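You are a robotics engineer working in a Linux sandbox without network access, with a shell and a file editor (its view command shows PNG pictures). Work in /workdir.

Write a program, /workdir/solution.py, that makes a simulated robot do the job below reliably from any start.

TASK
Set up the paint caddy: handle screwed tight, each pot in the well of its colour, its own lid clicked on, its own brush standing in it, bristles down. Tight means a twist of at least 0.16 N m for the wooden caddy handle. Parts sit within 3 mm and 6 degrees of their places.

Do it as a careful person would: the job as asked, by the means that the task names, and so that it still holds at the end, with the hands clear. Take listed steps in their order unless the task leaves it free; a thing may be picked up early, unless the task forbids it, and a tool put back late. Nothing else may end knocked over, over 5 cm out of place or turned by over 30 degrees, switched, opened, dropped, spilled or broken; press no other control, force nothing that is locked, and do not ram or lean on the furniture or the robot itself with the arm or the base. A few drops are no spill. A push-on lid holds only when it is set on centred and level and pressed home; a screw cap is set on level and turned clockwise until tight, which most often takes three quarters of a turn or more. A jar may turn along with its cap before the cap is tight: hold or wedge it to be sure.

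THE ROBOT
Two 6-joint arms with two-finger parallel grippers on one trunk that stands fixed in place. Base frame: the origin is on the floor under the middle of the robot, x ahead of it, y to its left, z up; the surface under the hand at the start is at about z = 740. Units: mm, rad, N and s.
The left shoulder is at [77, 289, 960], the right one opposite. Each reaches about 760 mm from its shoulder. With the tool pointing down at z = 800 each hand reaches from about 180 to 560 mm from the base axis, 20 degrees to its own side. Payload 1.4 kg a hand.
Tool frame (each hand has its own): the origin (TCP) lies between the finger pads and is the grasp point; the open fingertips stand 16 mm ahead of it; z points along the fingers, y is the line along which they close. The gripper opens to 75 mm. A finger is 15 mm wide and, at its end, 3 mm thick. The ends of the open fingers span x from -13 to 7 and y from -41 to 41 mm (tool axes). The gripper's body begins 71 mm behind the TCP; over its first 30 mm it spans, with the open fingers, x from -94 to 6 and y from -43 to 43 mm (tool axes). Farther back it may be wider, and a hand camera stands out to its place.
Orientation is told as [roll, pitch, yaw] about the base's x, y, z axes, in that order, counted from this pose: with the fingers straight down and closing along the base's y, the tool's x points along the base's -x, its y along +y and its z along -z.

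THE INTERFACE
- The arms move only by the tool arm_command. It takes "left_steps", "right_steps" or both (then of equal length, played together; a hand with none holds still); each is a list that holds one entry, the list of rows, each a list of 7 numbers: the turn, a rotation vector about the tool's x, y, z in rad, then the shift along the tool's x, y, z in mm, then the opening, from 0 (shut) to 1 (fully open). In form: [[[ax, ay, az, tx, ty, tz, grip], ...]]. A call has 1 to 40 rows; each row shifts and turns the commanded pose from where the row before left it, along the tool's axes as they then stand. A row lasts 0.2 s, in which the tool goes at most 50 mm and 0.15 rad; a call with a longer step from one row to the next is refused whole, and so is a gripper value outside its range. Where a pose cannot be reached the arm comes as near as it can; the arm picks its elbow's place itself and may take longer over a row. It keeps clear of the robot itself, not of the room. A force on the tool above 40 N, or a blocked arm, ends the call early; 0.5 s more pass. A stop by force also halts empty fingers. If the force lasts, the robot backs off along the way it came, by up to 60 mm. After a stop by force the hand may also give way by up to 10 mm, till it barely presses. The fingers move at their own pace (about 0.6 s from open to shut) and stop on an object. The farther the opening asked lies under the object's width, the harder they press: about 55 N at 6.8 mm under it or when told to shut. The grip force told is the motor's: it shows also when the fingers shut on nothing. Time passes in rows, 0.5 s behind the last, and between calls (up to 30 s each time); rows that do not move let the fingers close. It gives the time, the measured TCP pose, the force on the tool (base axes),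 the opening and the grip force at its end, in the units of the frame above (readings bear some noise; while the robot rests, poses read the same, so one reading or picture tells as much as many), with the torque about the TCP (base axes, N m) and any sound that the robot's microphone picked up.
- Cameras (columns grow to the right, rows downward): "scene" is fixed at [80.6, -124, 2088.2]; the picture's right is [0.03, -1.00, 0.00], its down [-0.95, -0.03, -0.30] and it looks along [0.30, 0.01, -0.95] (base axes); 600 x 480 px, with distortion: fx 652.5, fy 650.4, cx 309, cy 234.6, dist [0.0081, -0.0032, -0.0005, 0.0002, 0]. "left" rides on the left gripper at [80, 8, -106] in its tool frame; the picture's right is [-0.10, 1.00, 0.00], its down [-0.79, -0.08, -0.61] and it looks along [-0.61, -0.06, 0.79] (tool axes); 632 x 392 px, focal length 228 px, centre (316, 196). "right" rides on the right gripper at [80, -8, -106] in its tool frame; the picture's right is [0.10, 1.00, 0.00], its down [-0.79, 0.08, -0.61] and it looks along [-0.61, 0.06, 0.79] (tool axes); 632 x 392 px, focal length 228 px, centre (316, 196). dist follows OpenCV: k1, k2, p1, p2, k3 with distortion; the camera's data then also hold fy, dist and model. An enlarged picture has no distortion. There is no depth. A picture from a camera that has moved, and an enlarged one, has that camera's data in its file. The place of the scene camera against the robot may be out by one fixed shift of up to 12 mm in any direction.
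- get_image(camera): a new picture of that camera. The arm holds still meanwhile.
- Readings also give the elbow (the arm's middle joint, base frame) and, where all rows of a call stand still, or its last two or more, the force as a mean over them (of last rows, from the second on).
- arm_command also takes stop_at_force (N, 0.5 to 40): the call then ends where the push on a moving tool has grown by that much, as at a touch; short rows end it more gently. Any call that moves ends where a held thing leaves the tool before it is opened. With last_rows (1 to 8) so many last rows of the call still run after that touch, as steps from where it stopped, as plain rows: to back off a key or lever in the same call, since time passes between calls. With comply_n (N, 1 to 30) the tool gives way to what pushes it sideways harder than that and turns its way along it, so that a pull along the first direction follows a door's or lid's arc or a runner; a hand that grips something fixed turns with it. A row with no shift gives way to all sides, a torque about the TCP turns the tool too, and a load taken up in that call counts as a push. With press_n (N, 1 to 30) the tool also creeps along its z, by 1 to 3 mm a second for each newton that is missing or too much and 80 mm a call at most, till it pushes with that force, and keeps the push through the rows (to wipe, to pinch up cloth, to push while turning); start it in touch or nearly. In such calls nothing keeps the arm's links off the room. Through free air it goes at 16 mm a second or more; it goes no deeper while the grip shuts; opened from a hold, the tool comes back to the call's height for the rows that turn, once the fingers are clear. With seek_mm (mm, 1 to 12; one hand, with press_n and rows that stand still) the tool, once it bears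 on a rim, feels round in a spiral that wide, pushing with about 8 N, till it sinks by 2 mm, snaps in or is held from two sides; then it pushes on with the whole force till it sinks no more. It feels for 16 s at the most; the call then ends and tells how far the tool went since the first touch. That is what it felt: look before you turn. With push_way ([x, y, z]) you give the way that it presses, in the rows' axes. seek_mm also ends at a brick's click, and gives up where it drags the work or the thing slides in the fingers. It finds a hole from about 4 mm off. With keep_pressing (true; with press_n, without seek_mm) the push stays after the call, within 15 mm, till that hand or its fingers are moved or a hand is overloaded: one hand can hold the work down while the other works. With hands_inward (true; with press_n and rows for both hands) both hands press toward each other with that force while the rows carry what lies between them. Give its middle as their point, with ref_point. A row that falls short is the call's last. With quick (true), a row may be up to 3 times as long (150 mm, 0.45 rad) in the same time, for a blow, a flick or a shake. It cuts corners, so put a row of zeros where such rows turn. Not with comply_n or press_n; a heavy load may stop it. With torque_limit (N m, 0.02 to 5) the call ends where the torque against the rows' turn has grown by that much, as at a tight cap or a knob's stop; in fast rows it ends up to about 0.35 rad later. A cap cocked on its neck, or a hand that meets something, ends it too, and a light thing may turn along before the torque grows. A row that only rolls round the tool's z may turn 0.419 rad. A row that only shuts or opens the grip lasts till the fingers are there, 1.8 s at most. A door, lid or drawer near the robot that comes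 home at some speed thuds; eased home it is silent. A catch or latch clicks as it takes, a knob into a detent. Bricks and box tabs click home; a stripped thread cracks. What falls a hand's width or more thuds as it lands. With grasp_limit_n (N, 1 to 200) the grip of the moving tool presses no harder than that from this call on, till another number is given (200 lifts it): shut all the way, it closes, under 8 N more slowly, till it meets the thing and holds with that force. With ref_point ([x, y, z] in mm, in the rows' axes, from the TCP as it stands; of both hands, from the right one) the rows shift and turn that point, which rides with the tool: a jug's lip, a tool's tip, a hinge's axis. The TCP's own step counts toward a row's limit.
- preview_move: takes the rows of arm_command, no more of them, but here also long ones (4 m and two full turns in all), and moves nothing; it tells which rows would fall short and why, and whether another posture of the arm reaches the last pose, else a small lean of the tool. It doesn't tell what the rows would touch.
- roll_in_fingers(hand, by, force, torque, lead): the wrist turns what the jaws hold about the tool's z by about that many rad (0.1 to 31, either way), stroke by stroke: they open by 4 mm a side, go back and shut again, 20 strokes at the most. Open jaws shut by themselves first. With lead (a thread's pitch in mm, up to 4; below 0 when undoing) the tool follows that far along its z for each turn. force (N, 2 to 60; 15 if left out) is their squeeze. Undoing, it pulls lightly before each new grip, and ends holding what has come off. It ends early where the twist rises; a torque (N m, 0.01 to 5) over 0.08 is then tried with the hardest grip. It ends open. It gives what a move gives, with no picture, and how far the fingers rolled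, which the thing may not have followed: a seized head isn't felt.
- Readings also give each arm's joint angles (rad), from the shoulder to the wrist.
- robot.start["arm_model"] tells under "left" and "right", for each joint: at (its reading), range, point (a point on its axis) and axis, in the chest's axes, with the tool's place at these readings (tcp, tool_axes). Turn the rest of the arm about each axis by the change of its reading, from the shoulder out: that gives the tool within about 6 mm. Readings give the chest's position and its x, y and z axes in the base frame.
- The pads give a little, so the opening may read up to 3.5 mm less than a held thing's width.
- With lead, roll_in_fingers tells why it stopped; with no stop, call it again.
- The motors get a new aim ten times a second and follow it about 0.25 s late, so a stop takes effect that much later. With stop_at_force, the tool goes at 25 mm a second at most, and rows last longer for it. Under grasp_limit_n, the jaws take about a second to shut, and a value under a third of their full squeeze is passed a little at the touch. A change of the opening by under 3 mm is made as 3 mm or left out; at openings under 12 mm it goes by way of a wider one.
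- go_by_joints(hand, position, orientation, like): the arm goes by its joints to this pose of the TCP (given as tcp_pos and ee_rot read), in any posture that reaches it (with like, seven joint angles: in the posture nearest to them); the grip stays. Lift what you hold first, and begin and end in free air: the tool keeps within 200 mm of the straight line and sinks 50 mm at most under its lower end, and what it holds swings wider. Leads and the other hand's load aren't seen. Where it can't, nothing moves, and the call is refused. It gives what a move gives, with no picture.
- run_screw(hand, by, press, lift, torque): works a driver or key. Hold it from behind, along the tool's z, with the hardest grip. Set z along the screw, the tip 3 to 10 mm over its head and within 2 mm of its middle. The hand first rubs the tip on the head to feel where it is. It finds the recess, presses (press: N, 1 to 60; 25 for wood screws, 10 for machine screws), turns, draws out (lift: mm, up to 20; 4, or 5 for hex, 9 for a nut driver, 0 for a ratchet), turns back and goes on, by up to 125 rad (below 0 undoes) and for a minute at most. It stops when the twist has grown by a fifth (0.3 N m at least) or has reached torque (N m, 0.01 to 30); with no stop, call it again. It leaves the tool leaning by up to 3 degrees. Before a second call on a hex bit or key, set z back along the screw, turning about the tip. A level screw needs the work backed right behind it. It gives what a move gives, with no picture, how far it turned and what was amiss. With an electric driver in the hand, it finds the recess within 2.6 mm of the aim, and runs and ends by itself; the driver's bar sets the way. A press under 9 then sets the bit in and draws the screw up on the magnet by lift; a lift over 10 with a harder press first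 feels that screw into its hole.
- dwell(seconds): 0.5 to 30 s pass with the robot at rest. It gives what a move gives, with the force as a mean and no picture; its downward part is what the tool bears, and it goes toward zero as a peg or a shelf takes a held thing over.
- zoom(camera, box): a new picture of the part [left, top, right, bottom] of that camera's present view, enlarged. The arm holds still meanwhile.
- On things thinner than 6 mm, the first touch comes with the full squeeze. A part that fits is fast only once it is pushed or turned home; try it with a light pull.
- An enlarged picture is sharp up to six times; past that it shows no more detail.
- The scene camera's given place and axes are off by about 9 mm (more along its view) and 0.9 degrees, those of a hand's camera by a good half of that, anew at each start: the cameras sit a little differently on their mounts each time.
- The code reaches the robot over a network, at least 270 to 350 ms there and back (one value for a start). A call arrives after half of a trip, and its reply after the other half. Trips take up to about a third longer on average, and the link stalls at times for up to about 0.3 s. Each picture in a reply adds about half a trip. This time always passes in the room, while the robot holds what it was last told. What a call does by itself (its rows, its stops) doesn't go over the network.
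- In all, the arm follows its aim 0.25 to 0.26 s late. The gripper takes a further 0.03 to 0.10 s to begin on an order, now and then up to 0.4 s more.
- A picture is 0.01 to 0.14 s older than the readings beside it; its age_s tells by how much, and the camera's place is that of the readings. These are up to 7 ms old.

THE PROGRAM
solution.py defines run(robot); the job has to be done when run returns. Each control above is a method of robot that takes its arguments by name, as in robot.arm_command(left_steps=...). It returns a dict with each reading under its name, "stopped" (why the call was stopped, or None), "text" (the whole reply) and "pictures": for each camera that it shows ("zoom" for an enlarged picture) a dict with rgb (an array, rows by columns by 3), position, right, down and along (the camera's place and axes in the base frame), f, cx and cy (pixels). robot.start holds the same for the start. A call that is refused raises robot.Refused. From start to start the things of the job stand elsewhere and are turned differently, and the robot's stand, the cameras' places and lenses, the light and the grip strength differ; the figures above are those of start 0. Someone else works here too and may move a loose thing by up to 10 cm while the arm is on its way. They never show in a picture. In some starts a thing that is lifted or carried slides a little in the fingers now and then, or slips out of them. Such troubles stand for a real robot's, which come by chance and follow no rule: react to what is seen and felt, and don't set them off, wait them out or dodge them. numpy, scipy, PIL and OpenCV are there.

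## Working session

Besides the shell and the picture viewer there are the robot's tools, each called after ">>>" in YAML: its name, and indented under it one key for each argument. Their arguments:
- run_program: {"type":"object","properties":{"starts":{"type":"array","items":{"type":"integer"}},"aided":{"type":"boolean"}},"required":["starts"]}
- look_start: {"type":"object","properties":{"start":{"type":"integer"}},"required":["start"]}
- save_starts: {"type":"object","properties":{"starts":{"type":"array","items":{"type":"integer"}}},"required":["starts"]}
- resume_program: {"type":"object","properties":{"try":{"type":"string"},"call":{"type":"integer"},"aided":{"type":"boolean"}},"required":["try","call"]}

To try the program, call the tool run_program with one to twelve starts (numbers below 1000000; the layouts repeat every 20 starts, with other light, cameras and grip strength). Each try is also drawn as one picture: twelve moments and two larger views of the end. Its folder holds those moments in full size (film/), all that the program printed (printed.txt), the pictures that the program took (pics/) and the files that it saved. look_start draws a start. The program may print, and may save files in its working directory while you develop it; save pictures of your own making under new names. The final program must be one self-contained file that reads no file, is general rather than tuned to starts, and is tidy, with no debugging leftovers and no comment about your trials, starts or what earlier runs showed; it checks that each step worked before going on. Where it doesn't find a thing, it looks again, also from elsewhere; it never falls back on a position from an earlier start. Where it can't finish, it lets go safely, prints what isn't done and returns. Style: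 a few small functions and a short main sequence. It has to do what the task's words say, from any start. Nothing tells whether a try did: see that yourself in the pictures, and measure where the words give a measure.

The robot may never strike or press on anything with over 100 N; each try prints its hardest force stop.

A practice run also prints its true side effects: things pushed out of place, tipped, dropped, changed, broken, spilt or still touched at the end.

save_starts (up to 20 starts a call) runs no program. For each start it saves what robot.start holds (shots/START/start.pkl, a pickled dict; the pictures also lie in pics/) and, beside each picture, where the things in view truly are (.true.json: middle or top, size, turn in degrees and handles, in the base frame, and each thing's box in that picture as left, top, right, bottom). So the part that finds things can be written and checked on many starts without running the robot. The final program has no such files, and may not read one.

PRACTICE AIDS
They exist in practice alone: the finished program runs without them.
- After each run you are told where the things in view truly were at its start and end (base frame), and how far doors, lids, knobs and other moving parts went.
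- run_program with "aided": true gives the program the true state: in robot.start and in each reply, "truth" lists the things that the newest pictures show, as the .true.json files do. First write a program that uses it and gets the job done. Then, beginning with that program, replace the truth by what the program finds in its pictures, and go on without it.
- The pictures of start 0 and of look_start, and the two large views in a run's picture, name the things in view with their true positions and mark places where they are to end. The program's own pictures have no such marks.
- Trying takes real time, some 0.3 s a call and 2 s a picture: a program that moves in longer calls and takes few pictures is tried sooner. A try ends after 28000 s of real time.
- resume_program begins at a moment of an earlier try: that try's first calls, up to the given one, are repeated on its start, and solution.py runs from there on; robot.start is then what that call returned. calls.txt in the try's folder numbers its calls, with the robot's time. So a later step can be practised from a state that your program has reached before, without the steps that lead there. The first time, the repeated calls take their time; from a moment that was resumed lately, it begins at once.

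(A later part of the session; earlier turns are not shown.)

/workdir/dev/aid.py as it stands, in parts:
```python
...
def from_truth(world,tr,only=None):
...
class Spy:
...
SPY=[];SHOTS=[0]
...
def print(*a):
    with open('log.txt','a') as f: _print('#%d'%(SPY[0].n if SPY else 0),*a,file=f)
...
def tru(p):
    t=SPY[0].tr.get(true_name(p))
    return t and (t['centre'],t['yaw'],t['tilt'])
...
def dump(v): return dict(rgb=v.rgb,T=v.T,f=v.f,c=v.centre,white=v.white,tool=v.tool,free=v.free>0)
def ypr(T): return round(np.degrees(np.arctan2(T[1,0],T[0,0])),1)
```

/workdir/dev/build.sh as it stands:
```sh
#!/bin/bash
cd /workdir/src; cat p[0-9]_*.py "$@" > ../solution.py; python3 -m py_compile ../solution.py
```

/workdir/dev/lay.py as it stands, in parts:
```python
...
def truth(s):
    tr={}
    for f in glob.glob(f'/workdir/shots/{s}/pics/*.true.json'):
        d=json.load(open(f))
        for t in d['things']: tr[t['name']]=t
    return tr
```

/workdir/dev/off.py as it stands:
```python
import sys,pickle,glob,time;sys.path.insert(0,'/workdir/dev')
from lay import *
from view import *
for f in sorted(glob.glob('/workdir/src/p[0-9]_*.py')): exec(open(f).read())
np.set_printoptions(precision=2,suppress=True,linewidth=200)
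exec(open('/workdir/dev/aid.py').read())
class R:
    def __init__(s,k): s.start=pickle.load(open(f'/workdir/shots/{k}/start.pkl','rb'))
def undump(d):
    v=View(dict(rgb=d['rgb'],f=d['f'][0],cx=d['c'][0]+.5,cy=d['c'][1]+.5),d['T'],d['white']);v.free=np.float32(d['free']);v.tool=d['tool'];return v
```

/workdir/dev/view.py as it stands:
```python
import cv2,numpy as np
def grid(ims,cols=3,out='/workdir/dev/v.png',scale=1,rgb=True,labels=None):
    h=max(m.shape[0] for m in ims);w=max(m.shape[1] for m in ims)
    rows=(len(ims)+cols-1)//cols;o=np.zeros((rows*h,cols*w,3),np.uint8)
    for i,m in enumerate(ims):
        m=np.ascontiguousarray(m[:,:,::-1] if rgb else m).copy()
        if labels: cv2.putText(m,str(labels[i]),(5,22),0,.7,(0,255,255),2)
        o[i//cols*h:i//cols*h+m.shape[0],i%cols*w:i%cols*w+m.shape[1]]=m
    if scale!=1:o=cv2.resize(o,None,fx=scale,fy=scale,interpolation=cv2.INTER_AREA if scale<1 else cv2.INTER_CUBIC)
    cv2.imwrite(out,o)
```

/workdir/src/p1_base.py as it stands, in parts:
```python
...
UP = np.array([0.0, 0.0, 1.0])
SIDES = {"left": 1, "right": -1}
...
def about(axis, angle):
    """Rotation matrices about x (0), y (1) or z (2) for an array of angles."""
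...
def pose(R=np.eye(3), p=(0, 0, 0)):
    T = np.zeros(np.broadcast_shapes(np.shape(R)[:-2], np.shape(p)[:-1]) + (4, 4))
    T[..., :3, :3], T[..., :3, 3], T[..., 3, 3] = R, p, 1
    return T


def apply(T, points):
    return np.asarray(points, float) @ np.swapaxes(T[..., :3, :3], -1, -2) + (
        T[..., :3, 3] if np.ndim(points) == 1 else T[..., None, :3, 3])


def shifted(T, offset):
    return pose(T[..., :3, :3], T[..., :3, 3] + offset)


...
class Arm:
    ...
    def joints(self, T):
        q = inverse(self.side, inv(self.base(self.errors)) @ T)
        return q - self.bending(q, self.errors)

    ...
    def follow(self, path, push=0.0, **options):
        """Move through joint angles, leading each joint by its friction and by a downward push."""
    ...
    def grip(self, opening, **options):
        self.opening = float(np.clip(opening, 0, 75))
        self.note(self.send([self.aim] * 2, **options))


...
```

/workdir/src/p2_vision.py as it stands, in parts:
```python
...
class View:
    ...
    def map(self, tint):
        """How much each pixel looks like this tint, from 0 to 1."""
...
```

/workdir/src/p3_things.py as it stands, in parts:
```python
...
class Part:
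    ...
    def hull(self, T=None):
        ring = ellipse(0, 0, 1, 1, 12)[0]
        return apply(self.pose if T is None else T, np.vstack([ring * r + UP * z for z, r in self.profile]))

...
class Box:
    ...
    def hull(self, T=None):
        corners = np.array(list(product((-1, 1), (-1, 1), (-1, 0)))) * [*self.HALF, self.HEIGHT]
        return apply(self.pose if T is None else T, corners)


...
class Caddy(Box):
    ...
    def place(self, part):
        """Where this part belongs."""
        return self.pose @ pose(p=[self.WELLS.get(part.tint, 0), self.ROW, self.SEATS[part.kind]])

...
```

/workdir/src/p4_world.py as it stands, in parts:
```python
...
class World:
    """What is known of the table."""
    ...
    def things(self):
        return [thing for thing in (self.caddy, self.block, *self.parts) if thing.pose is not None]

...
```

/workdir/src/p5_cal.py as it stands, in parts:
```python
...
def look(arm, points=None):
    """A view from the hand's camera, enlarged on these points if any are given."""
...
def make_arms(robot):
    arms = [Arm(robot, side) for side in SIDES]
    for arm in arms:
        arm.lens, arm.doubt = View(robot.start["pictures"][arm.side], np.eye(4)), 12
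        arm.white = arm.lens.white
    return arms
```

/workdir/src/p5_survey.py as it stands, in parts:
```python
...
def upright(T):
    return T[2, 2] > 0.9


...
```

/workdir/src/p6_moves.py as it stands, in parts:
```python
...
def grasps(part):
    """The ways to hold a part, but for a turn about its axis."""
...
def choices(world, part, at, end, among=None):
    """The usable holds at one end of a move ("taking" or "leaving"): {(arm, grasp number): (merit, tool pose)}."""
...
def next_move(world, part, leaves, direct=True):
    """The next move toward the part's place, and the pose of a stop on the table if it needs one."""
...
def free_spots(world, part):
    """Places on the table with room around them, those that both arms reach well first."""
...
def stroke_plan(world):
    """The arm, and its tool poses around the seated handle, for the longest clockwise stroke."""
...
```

```bash
cd /workdir; cat runs/023_start22/log.txt | cut -c1-200 | grep -v stroke; echo; cut -c1-220 runs/023_start43/log.txt
```

```text
#26 cal left [1.  0.9 1.1 1.1 1.7 0.9 2.4 0.4 1.8 1.2 0.6] [469.4  29. ] [-0.   0.4 -0.3  0.3 -1.9  0.4] [-1.7  1.2  2.6] [-0.1  0.   0.  -1.8] [ 0.1 -1. ]
#49 cal right [1.1 1.4 1.4 1.4 1.9 2.6 2.  0.6 1.1 2.8 0.9] [462.7  35.6] [-0.   0.3 -0.1  2.5  0.4 -1.1] [ 0.8 -1.9 -0.2] [-0.1 -0.  -0.  -3.4] [ 0.2 -1.1]
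#53 check 158 0.9813664596273292 [ 0.5 -0.1 -0.4 -0.  -0.  -0. ]
#83 locate brush block [(0.53, 327, 0.77), (0.42, 219, 0.53), (0.41, 208, 0.52)]
#83   found caddy [466.   32.3 755.6] 1.0 ([472.0, 36.0, 764.0], -92.0, 0)
#83   found brush block [ 430.4 -276.7  763.3] 1.0 ([438.0, -273.0, 764.0], -78.0, 0)
#83   found brown handle [272.  179.2 756.6] 0.02 ([273.0, 174.0, 757.0], -115.0, 88)
#83   found red pot [525.  257.7 759.3] 1.0 ([529.0, 262.0, 771.0], -19.0, 0)
#83   found yellow pot [517.6 425.1 758.3] 1.0 ([520.0, 428.0, 771.0], 75.0, 0)
#83   found green pot [649.7 275.3 759. ] 1.0 ([652.0, 279.0, 771.0], -166.0, 0)
#83   found blue pot [607.5 111.4 759.8] 1.0 ([612.0, 116.0, 771.0], 43.0, 0)
#83   found red lid [324.2 -98.9 750.2] 1.0 ([331.0, -96.0, 751.0], -93.0, 0)
#83   found yellow lid [431.8 359.6 749.7] 1.0 ([435.0, 363.0, 751.0], 174.0, 0)
#83   found green lid [360.7 166.8 750.1] 1.0 ([365.0, 170.0, 751.0], 73.0, 0)
#83   found blue lid [591.8 -64.1 750. ] 1.0 ([598.0, -60.0, 751.0], 64.0, 0)
#83   found red brush [ 425.2 -254.   834.7] 1.0 ([433.0, -250.0, 822.0], -78.0, 0)
#83   found yellow brush [ 434.6 -299.   834.8] 1.0 ([442.0, -295.0, 822.0], -78.0, 0)
#83   found green brush [ 444.  -344.1  833.3] 1.0 ([452.0, -340.0, 822.0], -78.0, 0)
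#83   found blue brush [ 416.  -208.9  834.7] 1.0 ([423.0, -205.0, 822.0], -78.0, 0)
#83 ===== brown handle left tilt 37.0 stop [310.  40. 740.]
#85 see brown handle 160 0.99 [-2.2  1.  -0.7] [269.1 170.5 756.1] ([273.0, 174.0, 757.0], -115.0, 88)
#87 see brown handle 161 0.99 [ 0.4  0.2 -0.1] [269.1 170.3 756.7] ([273.0, 174.0, 757.0], -115.0, 88)
#89 at [-1.  -0.1  1. ] [0.1 0.4 0.6]
#90 width 34.8
#92 held brown handle 92 1.08 [4.  1.2 0.4] [ 0.5 -1.7] [270.6 170.9 800.5] ([275.0, 175.0, 801.0], -95.0, 88)
#94 held brown handle 138 1.0 [-1.4  0.2  0.1] [0.1 0.4] [307.7  40.3 827.5] ([313.0, 46.0, 829.0], 128.0, 3)
#97 set [-0.8  1.2 -1.8] [0.2 0.6 3.3]
#101 see brown handle 93 0.78 [ 3.6 -1.7 -2.1] [309.3  44.9 792.4] ([314.0, 49.0, 795.0], 128.0, 0)
#101 ===== brown handle left tilt 15.0 stop None
#103 see brown handle 137 0.86 [-0.8  1.9  0.8] [308.   43.5 793.3] ([314.0, 49.0, 795.0], 128.0, 0)
#105 see brown handle 142 0.89 [ 0.  -1.2 -0.1] [308.9  44.3 793.2] ([314.0, 49.0, 795.0], 128.0, 0)
#107 at [-0.6 -0.7  1.9] [ 0.1 -0.4  0.8]
#108 width 35.0
#110 held brown handle 102 0.97 [-0.6 -1.7  2. ] [-1.1 -0. ] [310.   45.3 837.1] ([315.0, 49.0, 838.0], 128.0, 1)
#113 held brown handle 129 0.96 [-0.2  0.  -0.4] [ 0.1 -0.1] [472.   32.5 858.9] ([477.0, 36.0, 860.0], -169.0, 1)
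#113 caddy 445 1.01 [-0.3  0.2  0.5] [466.2  32.6 772.1] -92.1 ([472.0, 36.0, 764.0], -92.0, 0)
#113    miss [-0.6  0.5 11.4]
#116 held brown handle 132 0.98 [-0.  0.  0.] [-0. -0.] [472.4  33.  845.9] ([477.0, 36.0, 847.0], -169.0, 0)
#116 caddy 431 1.0 [-0.3  0.1  0.3] [466.3  32.9 772.4] -92.1 ([472.0, 36.0, 764.0], -92.0, 0)
#116    miss [-0.2  0.4 -2.2]
#117 down 10 [ 0.6  0.2 10.9] [ 2.6 -2.  -0.3]
#118 press [0.2 0.6 7.9] [ 1.4 -1.4  0.2]
#128 caddy 274 0.99 [ 1.9 -0.8 -0.4] [465.5  31.  772. ] -92.3 ([472.0, 36.0, 764.0], -92.0, 0)
#142 caddy 278 0.99 [-0.7  0.3  0. ] [465.9  31.7 772. ] -92.2 ([472.0, 36.0, 764.0], -92.0, 0)
#154 caddy 275 0.99 [ 1.2 -0.6  0.3] [465.2  30.5 772.3] -92.4 ([472.0, 36.0, 764.0], -92.0, 0)
#168 caddy 278 0.99 [-1.1  0.8 -0.2] [466.1  31.5 772.1] -92.2 ([472.0, 35.0, 764.0], -92.0, 0)
#181 caddy 275 0.99 [0.4 0.  0.1] [466.1  31.1 772.1] -92.2 ([472.0, 35.0, 764.0], -92.0, 0)
#194 caddy 275 0.99 [ 0.9 -0.6  0.2] [465.4  30.2 772.3] -92.4 ([472.0, 35.0, 764.0], -92.0, 0)
#206 caddy 279 1.0 [-1.1  1.  -0.1] [466.5  31.2 772.2] -92.2 ([472.0, 35.0, 764.0], -92.0, 0)
#218 caddy 277 1.0 [ 0.8 -0.4  0. ] [466.1  30.4 772.2] -92.3 ([472.0, 35.0, 764.0], -92.0, 0)
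#230 caddy 277 1.0 [-0.3  0.3 -0.2] [466.4  30.7 772. ] -92.3 ([472.0, 35.0, 764.0], -92.0, 0)
#244 caddy 277 1.0 [ 1.  -0.   0.3] [466.3  29.7 772.3] -92.3 ([473.0, 34.0, 764.0], -92.0, 0)
#258 caddy 279 1.0 [-0.6  0.4 -0.3] [466.7  30.3 772. ] -92.3 ([473.0, 34.0, 764.0], -92.0, 0)
#270 caddy 280 1.0 [-0.1  0.2  0.2] [466.9  30.3 772.2] -92.3 ([473.0, 34.0, 764.0], -92.0, 0)
#282 caddy 280 1.0 [ 0.5  0.1 -0.3] [467.   29.9 771.9] -92.3 ([473.0, 34.0, 764.0], -92.0, 0)
#295 caddy 280 1.0 [ 0.3 -0.   0.3] [467.   29.6 772.3] -92.3 ([473.0, 34.0, 764.0], -92.0, 0)
#307 caddy 279 1.0 [ 0.1  0.2 -0.1] [467.2  29.5 772.2] -92.3 ([473.0, 33.0, 764.0], -92.0, 0)
#320 caddy 301 1.01 [-0.3 -1.  -0.3] [466.2  29.9 771.9] -92.8 ([472.0, 34.0, 764.0], -92.0, 0)
#320 CHECK brown handle 112 0.72 [ 0.4  0.4 -1.1] [ 0.3 -0.2] ([478.0, 33.0, 827.0], -170.0, 0)
#320 ===== red pot left tilt 16.0 stop None
#322 see red pot 108 0.96 [ 0.  -0.3  0.5] [525.  257.6 769.8] ([529.0, 262.0, 771.0], -19.0, 0)
#324 see red pot 108 0.96 [-0.5 -0.7 -0.3] [524.4 257.  769.5] ([529.0, 262.0, 771.0], -19.0, 0)
#326 at [0.  0.8 1.9] [ 0.1 -0.1  0.8]
#327 width 47.3
#329 held red pot 54 1.02 [ 1.1 -0.5  3.6] [0.4 0.4] [527.1 256.6 817.9] ([531.0, 261.0, 818.0], -20.0, 1)
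#332 held red pot 80 1.05 [ 0.7 -0.1 -1. ] [-0.1 -0.9] [478.4 167.3 821.8] ([482.0, 170.0, 823.0], -29.0, 1)
#332 caddy 362 0.99 [-1.9  1.8  0.2] [468.   31.6 772.1] -92.4 ([472.0, 34.0, 764.0], -92.0, 0)
#332    miss [-1.7 -1.  14.1]
#335 held red pot 79 1.04 [0.  0.  0.1] [-0.1 -0.5] [479.2 169.4 810. ] ([483.0, 172.0, 811.0], -29.0, 2)
#335 caddy 338 0.99 [ 0.3 -0.1  0.4] [468.   31.4 772.4] -92.4 ([472.0, 34.0, 764.0], -92.0, 0)
#335    miss [-0.4  1.5  2.1]
#338 held red pot 79 1.04 [-0.   0.1 -0. ] [0.2 0.2] [479.5 169.  807.6] ([483.0, 171.0, 809.0], -29.0, 3)
#338 caddy 342 0.99 [-0.1 -0.2 -0.5] [467.8  31.5 771.9] -92.5 ([472.0, 34.0, 764.0], -92.0, 0)
#338    miss [-1.   1.2 -0.5]
#341 held red pot 79 1.05 [ 0.  0. -0.] [ 0.1 -0. ] [479.7 168.4 807.7] ([484.0, 172.0, 809.0], -30.0, 2)
#341 caddy 341 0.99 [ 0.7 -0.6 -0.1] [467.2  30.8 771.8] -92.6 ([472.0, 34.0, 764.0], -92.0, 0)
#341    miss [-0.2  1.7 -0.3]
#344 held red pot 79 1.03 [-0.  -0.1  0. ] [-0.2 -0.1] [479.6 168.4 807.7] ([484.0, 172.0, 809.0], -30.0, 2)
#344 caddy 338 0.98 [ 0.2 -0.  -0. ] [467.1  30.6 771.8] -92.6 ([472.0, 34.0, 764.0], -92.0, 0)
#344    miss [-0.1  1.7 -0.1]
#346 down 16 [ 0.9  0.3 17.3] [ 0.4 -0.3  0.7]
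#347 down 1 [ 0.5 -0.9  1.8] [0.3 0.1 0.2]
#348 press [-0.1 -1.1  0.4] [ 2.3 -0.7  1. ]
#353 caddy 339 0.97 [1.  0.2 1.3] [467.3  29.7 773.2] -92.7 ([472.0, 34.0, 764.0], -92.0, 0)
#353 CHECK red pot 67 1.0 [ 0.4  0.3 -1.2] [ 0.7 -0.1] ([484.0, 170.0, 779.0], -30.0, 0)
#353 ===== yellow pot left tilt 1.0 stop None
#355 see yellow pot 111 0.99 [-1.5 -0.1  1.2] [516.3 424.9 769.5] ([520.0, 428.0, 771.0], 75.0, 0)
#357 see yellow pot 112 1.0 [ 0.6 -0.1 -0. ] [516.9 424.9 769.4] ([520.0, 428.0, 771.0], 75.0, 0)
#359 at [0.8 1.1 4.4] [-0.1  0.2  0.5]
#360 at [0.4 0.9 1.7] [0.5 0.2 0.5]
#361 width 47.1
#363 held yellow pot 52 1.04 [0.6 0.6 1.8] [-0.4  0.1] [520.7 425.6 817.2] ([524.0, 429.0, 816.0], 75.0, 0)
#366 held yellow pot 60 1.03 [-0.1  0.6 -1.5] [0.2 0.1] [474.   92.6 815.3] ([479.0, 97.0, 816.0], 60.0, 1)
#366 caddy 98 1.03 [ 0.9 -0.6 -0.5] [466.6  28.8 772.7] -92.8 ([472.0, 34.0, 764.0], -92.0, 0)
#366    miss [-2.4  3.   7.2]
#369 held yellow pot 52 1.04 [ 0.  -0.1  0.7] [1.  0.1] [474.8  89.8 806.6] ([480.0, 95.0, 807.0], 60.0, 1)
#369 caddy 93 1.01 [ 0.4  0.  -0.2] [466.6  28.3 772.5] -92.8 ([472.0, 34.0, 764.0], -92.0, 0)
#369    miss [-1.1  1.6  0.3]
#372 held yellow pot 55 1.04 [ 0.1 -0.1  0.2] [ 0.1 -0.2] [474.   89.8 805.4] ([479.0, 94.0, 806.0], 60.0, 1)
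#372 caddy 90 0.97 [-1.7  0.5 -0.6] [467.2  30.  771.9] -92.7 ([472.0, 34.0, 764.0], -92.0, 0)
#372    miss [-2.6 -1.1 -2.5]
#375 held yellow pot 54 1.04 [-0.   0.1 -0.2] [-0.1  0.1] [474.9  91.1 806.6] ([480.0, 96.0, 806.0], 60.0, 1)
#375 caddy 93 1.01 [ 1.  -0.1  0.8] [467.1  29.  772.8] -92.8 ([472.0, 34.0, 764.0], -92.0, 0)
#375    miss [-1.5  0.9 -2.1]
#378 held yellow pot 59 1.02 [-0.  -0.   0.1] [0.2 0. ] [475.1  91.3 806.9] ([480.0, 96.0, 806.0], 60.0, 1)
#378 caddy 94 1.02 [-0.2  0.1 -0.5] [467.2  29.3 772.2] -92.9 ([472.0, 34.0, 764.0], -92.0, 0)
#378    miss [-1.3  0.8 -1.2]
#380 down 16 [ 0.3  0.3 16.7] [ 0.  -0.3  0.7]
#381 down 1 [-0.3  0.7  1.8] [ 0.5 -0.4  0.8]
#382 press [-0.8  1.3 -0.8] [ 0.1 -0.2  4.7]
#387 caddy 123 0.95 [-0.3 -0.8  0.8] [466.4  29.6 773.1] -92.9 ([472.0, 34.0, 764.0], -92.0, 0)
#387 CHECK yellow pot 60 0.97 [-0.9 -0.4 -0.8] [0.  0.5] ([480.0, 96.0, 779.0], 60.0, 0)
#387 ===== green pot left tilt 53.0 stop None
#389 see green pot 106 0.95 [ 0.4 -0.1  0.7] [650.1 275.3 769.6] ([652.0, 279.0, 771.0], -166.0, 0)
#391 see green pot 91 0.81 [ 0.  -0.1 -0.4] [649.9 275.1 769.2] ([652.0, 279.0, 771.0], -166.0, 0)
#393 at [-0.9  0.8 -0.6] [ 0.5 -0.1  0.8]
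#394 width 47.1
#396 held green pot 53 1.0 [-0.8 -0.5  0.9] [ 0.1 -0.1] [650.1 276.9 816. ] ([653.0, 282.0, 816.0], -166.0, 0)
#399 held green pot 70 0.96 [-0.4 -0.1  0.3] [-0.2 -0.4] [466.9 -32.3 817.9] ([472.0, -29.0, 817.0], -139.0, 1)
#399 caddy 291 0.95 [-0.8  0.6 -0.2] [467.1  30.4 772.9] -92.6 ([472.0, 34.0, 764.0], -92.0, 0)
#399    miss [-3.2  0.1  9.2]
#402 held green pot 74 0.99 [ 0.  -0.1 -0.2] [-0.2  0.6] [468.  -29.3 803.6] ([472.0, -27.0, 803.0], -139.0, 2)
#402 caddy 271 0.93 [-0.5  0.5 -0.8] [467.6  30.8 772.1] -92.5 ([472.0, 34.0, 764.0], -92.0, 0)
#402    miss [-3.6  2.4 -4. ]
#405 held green pot 74 0.99 [-0.   0.1 -0.1] [0.1 0.2] [470.4 -30.  805.9] ([475.0, -26.0, 804.0], -139.0, 2)
#405 caddy 281 0.95 [ 0.9 -0.3  1.3] [467.3  29.9 773.4] -92.6 ([472.0, 34.0, 764.0], -92.0, 0)
#405    miss [-0.5  2.7 -3.6]
#408 held green pot 75 1.0 [-0.  0. -0.] [0.  0.1] [470.6 -31.4 806.3] ([476.0, -27.0, 805.0], -139.0, 1)
#408 caddy 282 0.97 [ 0.6 -0.2 -0. ] [467.1  29.3 773.4] -92.6 ([472.0, 34.0, 764.0], -92.0, 0)
#408    miss [ 0.4  1.9 -3.1]
#411 held green pot 74 0.99 [-0. -0.  0.] [-0. -0.] [470.2 -32.2 806.5] ([476.0, -28.0, 805.0], -139.0, 1)
#411 caddy 282 0.97 [ 0.4 -0.3 -0.1] [466.7  28.9 773.3] -92.7 ([472.0, 34.0, 764.0], -92.0, 0)
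#411    miss [ 0.3  1.5 -2.8]
#413 down 16 [-0.2  0.8 13.4] [ 0.2 -0.4  0.8]
#414 down 1 [-0.1  0.1  1.7] [ 1.  -0.   0.8]
#415 press [-0.6  0.1 -1.4] [0.1 2.1 2. ]
#420 caddy 238 0.96 [-0.9  0.7  0.8] [467.5  29.7 774.1] -92.7 ([472.0, 34.0, 764.0], -92.0, 0)
#420 CHECK green pot 62 0.95 [-0.3  0.9 -1. ] [1.3 0.6] ([475.0, -29.0, 779.0], -139.0, 0)
#420 ===== blue pot left tilt 31.0 stop None
#422 see blue pot 111 0.99 [-0.  -0.1 -0.1] [607.2 111.4 769.7] ([612.0, 116.0, 771.0], 43.0, 0)
#424 see blue pot 112 1.0 [1.  0.4 0.9] [608.1 111.9 770.6] ([612.0, 116.0, 771.0], 43.0, 0)
#426 at [ 0.1 -0.7  1.1] [ 0.3 -0.1  0.9]
#427 width 47.3
#429 held blue pot 55 1.0 [-0.6 -0.2  3.6] [0.6 1.3] [608.8 111.5 818.2] ([613.0, 115.0, 817.0], 43.0, 0)
#432 held blue pot 80 1.01 [ 0.5 -0.1 -0.8] [0.6 0.5] [ 464.2 -108.7  819. ] ([470.0, -105.0, 820.0], -2.0, 1)
#432 caddy 101 0.94 [-1.1 -1.3 -2.1] [466.2  30.9 772. ] -92.5 ([472.0, 34.0, 764.0], -92.0, 0)
#432    miss [-2.9 -1.8 11.1]
#435 held blue pot 79 1.0 [-0.3  0.1  0.2] [0.3 0.5] [ 465.3 -106.   807.7] ([471.0, -101.0, 807.0], -3.0, 1)
#435 caddy 97 0.89 [1.1 0.4 1.1] [466.6  29.8 773.1] -92.5 ([472.0, 34.0, 764.0], -92.0, 0)
#435    miss [-2.3  1.8 -1.5]
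#438 held blue pot 79 1.0 [-0. -0. -0.] [-0.1 -0. ] [ 465.6 -107.4  808.1] ([472.0, -103.0, 808.0], -3.0, 1)
#438 caddy 92 0.93 [-0.4 -0.3 -0.6] [466.3  30.2 772.5] -92.5 ([472.0, 34.0, 764.0], -92.0, 0)
#438    miss [-1.3 -0.4 -0.5]
#441 held blue pot 79 1.0 [-0.   0.1 -0. ] [0.1 0.2] [ 465.2 -107.   806.9] ([471.0, -102.0, 807.0], -3.0, 1)
#441 caddy 93 0.93 [-0.   0.3 -0.5] [466.6  30.2 772. ] -92.7 ([472.0, 34.0, 764.0], -92.0, 0)
#441    miss [-1.8  0.1 -1. ]
#444 held blue pot 79 1.0 [ 0. -0. -0.] [-0.1 -0.2] [ 465.3 -106.8  806.9] ([471.0, -102.0, 808.0], -3.0, 1)
#444 caddy 94 0.94 [ 0.1 -0.1 -0.2] [466.5  30.1 771.9] -92.6 ([472.0, 34.0, 764.0], -92.0, 0)
#444    miss [-1.5  0.7 -0.9]
#446 down 16 [-0.4 -0.1 14.9] [ 0.1 -0.9  0.4]
#447 down 1 [ 0.5 -0.5  1.1] [-0.4 -0.5  0.5]
#448 press [ 0.3 -0.2  0.7] [ 1.2 -2.6  1. ]
#453 caddy 95 0.9 [0.3 0.3 1.5] [466.8  29.8 773.3] -92.6 ([472.0, 34.0, 764.0], -92.0, 0)
#453 CHECK blue pot 65 0.98 [ 1.   0.7 -1.2] [ 0.5 -1. ] ([473.0, -103.0, 779.0], -3.0, 0)
#453 ===== red lid left tilt 15.0 stop None
#455 see red lid 0 0.0 [0. 0. 0.] [324.2 -98.9 750.7] ([350.0, -18.0, 751.0], -85.0, 0)
#455 TROUBLE the red lid is not where it was

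#26 cal left [0.9 1.2 1.1 0.9 1.7 1.6 1.5 0.9 0.9 1.1 1. ] [487.3  29.3] [ 0.   0.5 -0.2  1.6 -0.4 -3.9] [-1.   3.6  0.3] [-0.1 -0.  -0.  -1.7] [ 0.1 -1.1]
#49 cal right [1.3 0.9 0.7 1.2 1.  1.8 1.3 0.4 0.8 0.6 0.3] [493.7  29. ] [ 0.   0.2 -0.5  0.1 -0.4 -0.9] [-4.5 -1.5  8. ] [-0.1  0.   0.  -1.2] [ 0.1 -0.6]
#53 check 170 0.9883720930232558 [-0.2  0.5 -0.7  0.  -0.   0. ]
#83 locate brush block [(0.53, 496, 0.79), (0.42, 332, 0.57), (0.4, 293, 0.49)]
#83 locate green pot [(0.6, 136, 0.4), (0.58, 107, 0.96), (0.21, 15, 0.13)]
#83   found caddy [490.5  28.8 755.1] 1.0 ([493.0, 29.0, 764.0], -87.0, 0)
#83   found brush block [ 538.3 -280.   762.5] 1.0 ([541.0, -280.0, 764.0], -69.0, 0)
#83   found brown handle [ 631.9 -102.6  754.9] 0.04 ([638.0, -109.0, 757.0], -54.0, 88)
#83   found red pot [327.  402.9 758.1] 1.0 ([330.0, 402.0, 771.0], 50.0, 0)
#83   found yellow pot [577.  454.9 758. ] 1.0 ([579.0, 453.0, 771.0], -60.0, 0)
#83   found green pot [274.4 184.6 759.2] 1.0 ([277.0, 184.0, 771.0], 11.0, 0)
#83   found blue pot [583.5 273.5 759.2] 1.0 ([586.0, 273.0, 771.0], 176.0, 0)
#83   found red lid [306.4 -99.8 750.7] 1.0 ([309.0, -100.0, 751.0], 134.0, 0)
#83   found yellow lid [470.  263.  750.5] 1.0 ([473.0, 262.0, 751.0], 53.0, 0)
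#83   found green lid [ 423.1 -205.4  749.6] 1.0 ([425.0, -205.0, 751.0], 43.0, 0)
#83   found blue lid [367.9 135.8 749.8] 1.0 ([371.0, 135.0, 751.0], -137.0, 0)
#83   found red brush [ 529.8 -258.1  834.6] 1.0 ([532.0, -258.0, 822.0], -69.0, 0)
#83   found yellow brush [ 546.2 -301.1  834.5] 1.0 ([549.0, -301.0, 822.0], -69.0, 0)
#83   found green brush [ 563.2 -344.3  833.7] 1.0 ([565.0, -344.0, 822.0], -69.0, 0)
#83   found blue brush [ 513.4 -215.1  834.3] 1.0 ([516.0, -215.0, 822.0], -69.0, 0)
#83 TROUBLE no way to take the brown handle
```

View /workdir/runs/023_start22/film.png

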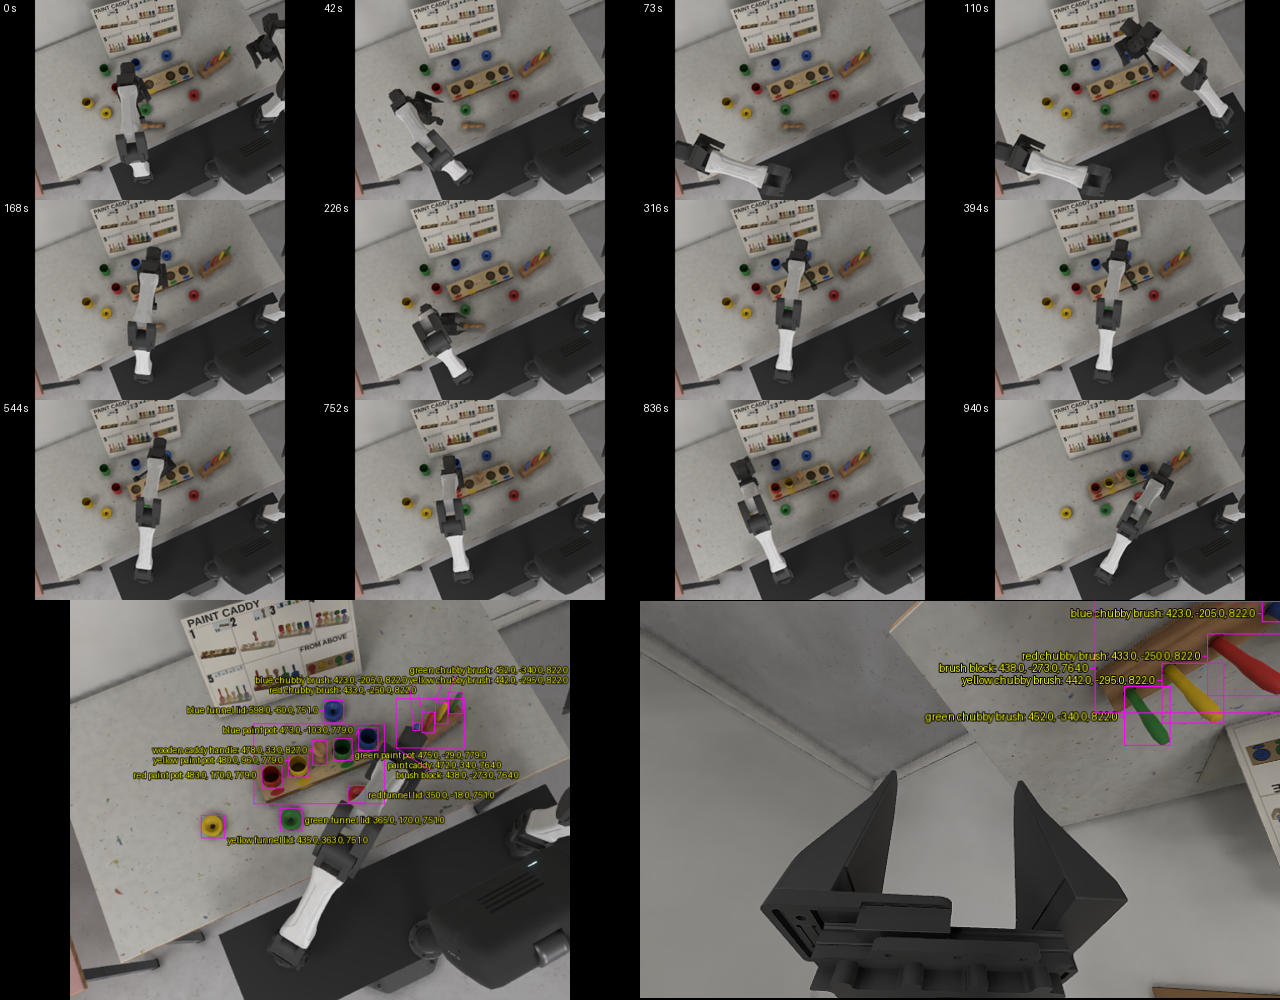

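```bash
cd /workdir; cat dev/lay.py; cat > dev/pl.py <<'E'
exec(open('/workdir/dev/off.py').read())
tl=lambda T:'%d'%np.degrees(np.arccos(-T[2,2]))
def make(s,seed):
    w=World(make_arms(R(s)));from_truth(w,truth(s));rng=np.random.default_rng(seed)
    if seed:
        d=np.r_[rng.normal(0,4,2),0]
        for t in w.things(): t.pose=shifted(t.pose,d+np.r_[rng.normal(0,1,2),0])
        for a in w.arms: a.errors=rng.normal(0,1,18)*np.r_[[.002,.006,.006,.025,.025,.03],[2]*3,[0]*3,.1,[0,0,2],[.003,.015]]
    return w
if __name__=='__main__':
  for s in map(int,sys.argv[3:]):
   for seed in eval(sys.argv[2]):
    w=make(s,seed);o=[];t0=time.time()
    for p in w.parts[:int(sys.argv[1])]:
        goal=w.caddy.place(p);x=''
        for k in range(4):
            if p is w.handle:
                arm,g,T=stroke_plan(w);leaves={(arm,g):(0,T[0])}
            else: leaves=choices(w,p,goal,'leaving')
            try: m,stop=next_move(w,p,leaves)
            except Trouble as e: x+='FAIL%d/%d/%d'%(len(choices(w,p,p.pose,'taking')),len(leaves),len(free_spots(w,p)));break
            x+=m.arm.side[0]+tl(m.take)+('' if tl(m.take)==tl(m.leave) else '>'+tl(m.leave))+('w%d'%m.grasp.width if p is w.handle else '')
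            if stop is None:break
            p.pose=stop;x+=('^' if upright(stop) else '_')
        p.pose=goal;o.append(x)
    print(s,seed,*o,round(time.time()-t0,1),flush=True)
E
(python3 dev/pl.py 13 "[0,1,2]" 0 1 2 3 4 5 6 7 8 9 > /tmp/a.txt &  python3 dev/pl.py 13 "[0,1,2]" 10 11 12 13 14 15 16 17 18 19 > /tmp/b.txt; wait); cat /tmp/a.txt /tmp/b.txt
```

```text
import json,glob,numpy as np
def truth(s):
    tr={}
    for f in glob.glob(f'/workdir/shots/{s}/pics/*.true.json'):
        d=json.load(open(f))
        for t in d['things']: tr[t['name']]=t
    return tr
Still running in the background as job /tmp/bash_jobs.1000/807740ecce4d (pid 3918).
```

```bash
cat /tmp/a.txt /tmp/b.txt; nproc; uptime
```

```text
0 0 l43>44w35^r29w35 l22 l37 l59 r52 r37 l29 r22 FAIL0/58/8 r45 r37 r22 r22 37.2
0 1 l43>44w35^r29w35 l22 l37 l59 r52 r45 l29 r22 FAIL0/60/8 r45 r37 r22 r22 40.5
0 2 l43>44w35^r29w35 l22 l37 l59 r45 r45 l29 r22 FAIL0/55/8 r45 r37 r22 r22 43.4
1 0 r17>28w20_r23>75w35^l15w35 l22 l29 r37 l29 l0 l15 r22 r15 r37 r29 r15 r15 35.8
1 1 r12>14w35_r23>75w35^l15w35 l22 l29 r37 l29 l0 l15 r29 r15 r37 r29 r15 r15 35.7
1 2 r14>19w20_r23>75w35^l15w35 l22 l29 r37 l29 l0 l15 r29 r0 r37 r29 r15 r15 34.9
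2 0 l35>52w35^l15w35 l7 l7 l52 l29 l15 l15 r22 r29 r52 r37 r22 r15 29.3
2 1 l35>52w35^l15w35 l7 l7 l52 l29 l15 l15 r22 r29 r52 r37 r22 r15 29.4
2 2 l35>52w35^l15w35 l7 l7 l52 l29 l15 l15 r22 r29 r52 r37 r22 r15 26.8
3 0 r22>75w35^l22w35 l7 l29 r29 l37 l15 l15 r22 r15 r52 r37 r22 r22 26.1
3 1 r22>75w35^l22w35 l15 l29 r29 l37 l15 l15 r22 r22 r75 r37 r22 r22 25.0
3 2 r22>75w35^l22w35 l7 l29 r29 l37 l15 l15 r22 r15 r52 r37 r22 r22 26.7
4 0 l35>52w20^l22w35 l15 l0 l59 r37 l15 l29 r15 r15 r45 r29 r22 r15 26.2
4 1 l35>52w20^l22w35 l7 l0 l59 r37 l15 l29 r15 r15 r52 r37 r22 r15 26.2
4 2 l35>52w20^r22w35 l15 l0 l59 r37 l15 l29 r22 r15 r52 r29 r22 r15 26.6
5 0 r14>75w35^l15w35 l22 l59 l7 l0 r29 l15 l45 l29 r22 r29 r37 r52 24.9
5 1 r14>75w35^l15w35 l22 l59 l0 l0 r29 l15 l45 l29 r22 r29 r37 r52 24.7
5 2 r14>75w35^l15w35 l29 l59 l0 l0 r29 l15 l45 l29 r22 r29 r37 r52 24.7
6 0 r12>24w20_r16>75w35^r59w35 r59 l15^r59 l22^r52 r45 l45^r37 r45 r45 r45 r45 r45 r45 r52 38.6
10 0 r30>59w35^l15w35 l7 l45 l7 l29 l45 l0 l15 l22 r75 r52 r29 r22 24.6
10 1 r30>59w35^l15w35 l15 l45 l7 l29 l45 l0 l15 l22 r75 r52 r29 r22 25.5
10 2 r30>59w35^l15w35 l7 l45 l7 l29 l45 l0 l15 l22 r67 r45 r29 r22 27.4
11 0 r32>59w35^l15w35 l15 l0 r45 l22 r45 l0 r15 r0 r45 r37 r15 r15 30.3
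11 1 r32>59w35^l15w35 l7 l0 r45 l22 r45 l0 r15 r0 r45 r37 r15 r15 31.3
11 2 r32>59w35^l15w35 l15 l0 r45 l22 r45 l0 r15 r0 r45 r37 r15 r15 31.3
12 0 l20>67w35^l45w35 l15 l29 l52 l59 l15 l22 r22 r15 r75 r45 r29 r22 24.9
12 1 l20>67w35^l45w35 l15 l29 l52 l59 l15 l22 r22 r15 r52 r45 r29 r22 24.5
12 2 l20>67w35^l45w35 l15 l29 l59 l59 l15 l22 r22 r15 r59 r45 r29 r22 25.4
13 0 r14>75w35^l22w35 r37 l52 l37 l0 r37 l22 l15 l0 r37 r37 r45 r45 27.8
13 1 r14>75w35^l22w35 r37 l52 l37 l0 r37 l37 l15 l0 r75 r37 r45 r52 25.4
13 2 r14>75w35^l22w35 r37 l52 l37 l0 r37 l37 l15 l0 r67 r37 r45 r45 25.3
14 0 r35>52w35^l15w35 l7 l29 l45 l0 l29 l0 l0 l0 l37 l45 r45 l22 27.5
14 1 r35>52w35^l15w35 l15 l29 l45 l0 l29 l0 l0 l0 l37 l45 r45 l22 26.9
14 2 r35>52w35^l15w35 l15 l29 l45 l0 l29 l0 l0 l0 l37 l45 r45 l22 28.4
15 0 l35>52w20^l15w35 l0 l0 l0 l15 l15 l0 l15 l7 l52 l59 r29 r29 29.9
15 1 l35>52w20^l15w35 l0 l0 l0 l15 l15 l0 l15 l0 l52 l59 r29 r29 29.7
15 2 l35>52w20^l15w35 l0 l0 l0 l15 l15 l0 l15 l0 l67 l59 r29 r29 29.7
16 0 r35>52w35^l15w35 l15 l0 l15 l22 l29 l15 r22 FAIL0/82/8 r75 r52 r29 r22 46.3
2
 16:47:20 up  2:25,  0 users,  load average: 2.07, 1.78, 1.04
```

```bash
cd /workdir; pkill -f dev/pl.py; cat >> dev/aid.py <<'E'
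def keep(world):
    pickle.dump(dict(poses={t.name:t.pose for t in [world.caddy,world.block,*world.parts]},spots=world.spots,seated=[p.name for p in world.seated],
        arms=[{k:getattr(a,k) for k in ('errors','mount','q','slack','held','width','opening','white','doubt')}|dict(load=a.load and a.load.name) for a in world.arms],surveyed=world.surveyed),open('w%03d.pkl'%SPY[0].n,'wb'))
def restore(world,d):
    if isinstance(d,str): d=pickle.load(open(d,'rb'))
    by={t.name:t for t in [world.caddy,world.block,*world.parts]}
    for k,T in d['poses'].items(): by[k].pose=T
    world.spots=d['spots'];world.seated=[by[k] for k in d['seated']];world.surveyed=d['surveyed']
    for a,e in zip(world.arms,d['arms']):
        for k,v in e.items():
            if k=='load': a.load=v and by[v]
            elif k!='q' or 'truth' in globals(): setattr(a,k,v)
E
cat > dev/t.py <<'E'
import sys;sys.argv=['x'];src=open('/workdir/dev/pl.py').read().split("if __name__")[0];exec(src)
w=make(3,0)
for t in w.things(): t.pose=shifted(t.pose,[-2.7,0,-1])
p=w.handle
print(p.pose[:3,2],p.hull().mean(0))
for dz in (0,-1,-2):
    P=shifted(p.pose,UP*dz)
    t=choices(w,p,P,'taking');G=grasps(p)
    print(dz,[(a.side[0],k,tl(G[k].pose),round(v[0],1)) for (a,k),v in t.items()])
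E
python3 dev/t.py
```

```text
[-0.6  0.8  0. ] [ 630.3 -102.2  756.3]
0 [('r', 80, '75', np.float64(4.5)), ('r', 81, '82', np.float64(7.1)), ('r', 82, '90', np.float64(8.7)), ('r', 98, '75', np.float64(7.8)), ('r', 99, '82', np.float64(9.7)), ('r', 100, '90', np.float64(8.7))]
-1 [('r', 98, '75', np.float64(7.5)), ('r', 99, '82', np.float64(9.8)), ('r', 100, '90', np.float64(5.7))]
-2 []
```

```bash
cd /workdir; grep stroke runs/023_start22/log.txt | cut -c1-170; grep stroke runs/017_start22/log.txt | tail -3| cut -c1-170; tail -12 runs/023_start22/replies.txt | cut -c1-250 | head -5; grep -n "^#31[0-6] " -A16 runs/023_start22/replies.txt | grep -E "#|left_(ft|width|gripper|ee)" | cut -c1-150
```

```text
#124 stroke 0 [3. 7. 4. 4. 4. 7.] [-0.6  0.2 -0.9] [-3.2  1.1  4.2] 35.0 ([478.0, 36.0, 831.0], 96.0, 0)
#138 stroke 1 [6. 9. 4. 4. 4. 5.] [-0.4  2.8 -0.7] [-3.3  1.6  5.1] 35.0 ([478.0, 36.0, 831.0], 1.0, 0)
#150 stroke 2 [ 8.  6.  2.  8. 11.  5.] [-0.2  1.7 -1. ] [-3.6  1.1  4. ] 35.0 ([478.0, 36.0, 831.0], -93.0, 0)
#164 stroke 3 [ 4. 10.  6.  8.  9.  1.] [ 0.2  2.6 -1.2] [-2.8  1.5  5.3] 35.2 ([478.0, 35.0, 830.0], 173.0, 0)
#177 stroke 4 [5. 6. 5. 3. 3. 5.] [ 0.2  2.6 -1.1] [-3.1  1.6  4.5] 35.2 ([478.0, 35.0, 830.0], 78.0, 0)
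#190 stroke 5 [5. 1. 3. 3. 4. 4.] [-0.8  2.1 -1.1] [-3.5  1.8  4.3] 35.2 ([478.0, 35.0, 830.0], -17.0, 0)
#202 stroke 6 [3. 7. 6. 6. 8. 5.] [ 0.1  2.1 -0.7] [-3.3  1.6  4.4] 34.8 ([478.0, 35.0, 829.0], -112.0, 0)
#214 stroke 7 [5. 4. 6. 6. 7. 4.] [-0.4  3.  -2.4] [-3.1  1.6  4.6] 35.0 ([478.0, 35.0, 829.0], 154.0, 0)
#226 stroke 8 [7. 8. 4. 3. 2. 3.] [-0.4  2.7 -2.8] [-2.5  1.2  5. ] 35.2 ([478.0, 35.0, 829.0], 60.0, 0)
#240 stroke 9 [4. 4. 5. 3. 3. 5.] [-0.4  2.4 -1.3] [-3.2  1.9  3.9] 35.2 ([479.0, 34.0, 828.0], -35.0, 0)
#254 stroke 10 [7. 6. 7. 7. 1. 3.] [ 0.1  2.6 -0.8] [-3.6  2.3  4.4] 35.2 ([479.0, 34.0, 828.0], -130.0, 0)
#266 stroke 11 [4. 5. 5. 8. 3. 5.] [-0.2  2.9 -1.6] [-3.9  1.7  4.3] 35.0 ([479.0, 34.0, 828.0], 135.0, 0)
#278 stroke 12 [2. 5. 2. 5. 5. 5.] [-0.   2.9 -1.1] [-3.5  1.5  4. ] 35.0 ([479.0, 34.0, 827.0], 41.0, 0)
#291 stroke 13 [2. 6. 7. 4. 6. 8.] [ 0.   2.5 -0.5] [-3.4  1.8  5.1] 35.2 ([479.0, 34.0, 827.0], -53.0, 0)
#303 stroke 14 [ 3.  2.  5.  5.  6. 14.] [-0.4  2.6 -1.6] [-3.7  1.7  4.3] 35.2 ([479.0, 33.0, 827.0], -148.0, 0)
#315 stroke 15 [31. 21. 29. 35.] [-0.1 -0.2 -3.6] [-3.2  0.7  4. ] 35.0 ([478.0, 33.0, 827.0], -170.0, 0)
#326 stroke 13 [9. 9. 9. 7. 3. 6.] [-0.7  2.1 -3. ] [-2.7  1.7  4.1] 35.2 ([478.0, 34.0, 827.0], -54.0, 0)
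#338 stroke 14 [ 4. 10.  4.  4.  6.  7.] [-0.2  0.6 -2.3] [-2.8  1.7  4. ] 35.2 ([478.0, 34.0, 827.0], -149.0, 0)
#348 stroke 15 [33. 18. 33. 25.] [-0.8 -0.1 -4.9] [-2.3  1.4  3.6] 34.8 ([478.0, 34.0, 827.0], -171.0, 0)
right_contact_force: [0.4, -0.7, -0.8]
right_mean force: [0.09, 0.2, -0.13]
right_ft_torque: [-0.01, -0.04, -0.02]
right_width: 75.0
right_gripper_force: 0.0
5727:#310 arm_command {'left_steps': 3}
5730-left_ee_rot: [-0.007, -0.277, 0.265]
5733-left_ft_torque: [0.04, -0.02, 0.0]
5734-left_width: 56.3
5735-left_gripper_force: 0.0
5750:#311 arm_command {'left_steps': 2, 'grasp_limit_n': 20}
5753-left_ee_rot: [-0.007, -0.277, 0.265]
5756-left_ft_torque: [0.01, 0.0, -0.03]
5757-left_width: 35.0
5758-left_gripper_force: 17.6
5773:#312 arm_command {'left_steps': 6}
5776-left_ee_rot: [-0.002, -0.271, -0.056]
5779-left_ft_torque: [0.0, 0.04, 0.31]
5780-left_width: 35.0
5781-left_gripper_force: 18.1
5796:#313 arm_command {'left_steps': 5}
5799-left_ee_rot: [0.0, -0.264, -0.33]
5802-left_ft_torque: [0.13, 0.01, 0.21]
5803-left_width: 35.2
5804-left_gripper_force: 17.6
5819:#314 arm_command {'left_steps': 5}
5822-left_ee_rot: [-0.003, -0.251, -0.578]
5825-left_ft_torque: [0.13, -0.08, 0.29]
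5826-left_width: 35.2
5827-left_gripper_force: 18.5
5842:#315 arm_command {'left_steps': 5}
5845-left_ee_rot: [-0.004, -0.241, -0.845]
5848-left_ft_torque: [0.08, -0.09, 0.35]
5849-left_width: 35.0
5850-left_gripper_force: 16.6
5865:#316 arm_command {'left_steps': 6}
5868-left_ee_rot: [-0.007, -0.232, -0.848]
5871-left_ft_torque: [0.06, -0.22, 0.02]
5872-left_width: 35.0
5873-left_gripper_force: 16.7
```

```bash
cd /workdir; python3 - <<'E'
s=open('dev/aid.py').read()
s=s.replace("('errors','mount','q','slack','held','width','opening','white','doubt')","('errors','mount','q','slack','held','width','opening','white','doubt','commanded','aim','way','bias','push')")
s+='''
def resumed(robot):
    spy=Spy(robot);st=dict(robot.start);st['pictures']={s:spy.get_image(camera=s)['pictures'][s] for s in SIDES};spy.start=st;return spy
'''
open('dev/aid.py','w').write(s)
E
cat > dev/e12.py <<'E'

def run(robot):
    robot=resumed(robot);w=World(make_arms(robot));a=w.arms[0];a.opening=0
    T=a.tool;axis=pose(p=apply(T,[-3,0,6]))
    def turn(d): return axis@pose(about(2,np.radians(d)))@inv(axis)@T
    def rep(tag):
        look(a);print(tag,round(a.twist,2),ypr(a.tool),a.width,tru(w.handle),tru(w.caddy),a.heard)
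    for f in (20,28,36,200):
        a.grip(56);a.follow(a.joints(turn(np.arange(0,61,10))));a.grip(0,grasp_limit_n=f);rep('grip %d'%f)
        for d in range(55,24,-5):
            a.follow(a.joints(turn(np.array([d+2.5,d]))),3);rep(d)
        a.grip(56);a.follow(a.joints(turn(np.array([20,10,0]))));rep('open')
E
dev/build.sh ../dev/aid.py ../dev/e12.py
```

```text
(no output)
```

>>> resume_program:
  try: "023_start22"
  call: 316
  aided: true

```text
start 22: the program ran to its end; ended at 816 s after 86 calls; force stops 0; side effects: none; picture: runs/024_start22/film.png
truly, at the start (base frame, mm): paint caddy middle [472.0, 36.0, 764.0], turned -92.0 degrees; red paint pot middle [529.0, 262.0, 771.0], turned -19.0 degrees; red chubby brush middle [433.0, -250.0, 822.0], turned -78.0 degrees; yellow paint pot middle [520.0, 428.0, 771.0], turned 75.0 degrees; yellow chubby brush middle [442.0, -295.0, 822.0], turned -78.0 degrees; green paint pot middle [652.0, 279.0, 771.0], turned -166.0 degrees; green chubby brush middle [452.0, -340.0, 822.0], turned -78.0 degrees; blue paint pot middle [612.0, 116.0, 771.0], turned 43.0 degrees; blue chubby brush middle [423.0, -205.0, 822.0], turned -78.0 degrees; wooden caddy handle middle [273.0, 174.0, 757.0], turned -115.0 degrees; red funnel lid middle [331.0, -96.0, 751.0], turned -93.0 degrees; yellow funnel lid middle [435.0, 363.0, 751.0], turned 174.0 degrees; green funnel lid middle [365.0, 170.0, 751.0], turned 73.0 degrees; blue funnel lid middle [598.0, -60.0, 751.0], turned 64.0 degrees; brush block middle [438.0, -273.0, 764.0], turned -78.0 degrees
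truly, at the end (base frame, mm): paint caddy middle [468.0, 51.0, 764.0], turned -156.0 degrees; red paint pot middle [529.0, 262.0, 771.0], turned -19.0 degrees; red chubby brush middle [433.0, -250.0, 822.0], turned -78.0 degrees; yellow paint pot middle [520.0, 428.0, 771.0], turned 75.0 degrees; yellow chubby brush middle [442.0, -295.0, 822.0], turned -78.0 degrees; green paint pot middle [652.0, 279.0, 771.0], turned -166.0 degrees; green chubby brush middle [452.0, -340.0, 822.0], turned -78.0 degrees; blue paint pot middle [651.0, 55.0, 771.0], turned 59.0 degrees; blue chubby brush middle [423.0, -205.0, 822.0], turned -78.0 degrees; wooden caddy handle middle [471.0, 45.0, 827.0], turned 126.0 degrees; red funnel lid middle [303.0, -90.0, 751.0], turned -80.0 degrees; yellow funnel lid middle [435.0, 363.0, 751.0], turned 174.0 degrees; green funnel lid middle [365.0, 170.0, 751.0], turned 73.0 degrees; blue funnel lid middle [598.0, -60.0, 751.0], turned 64.0 degrees; leaflet middle [788.0, 15.0, 873.0], turned -96.0 degrees; brush block middle [438.0, -273.0, 764.0], turned -78.0 degrees
```

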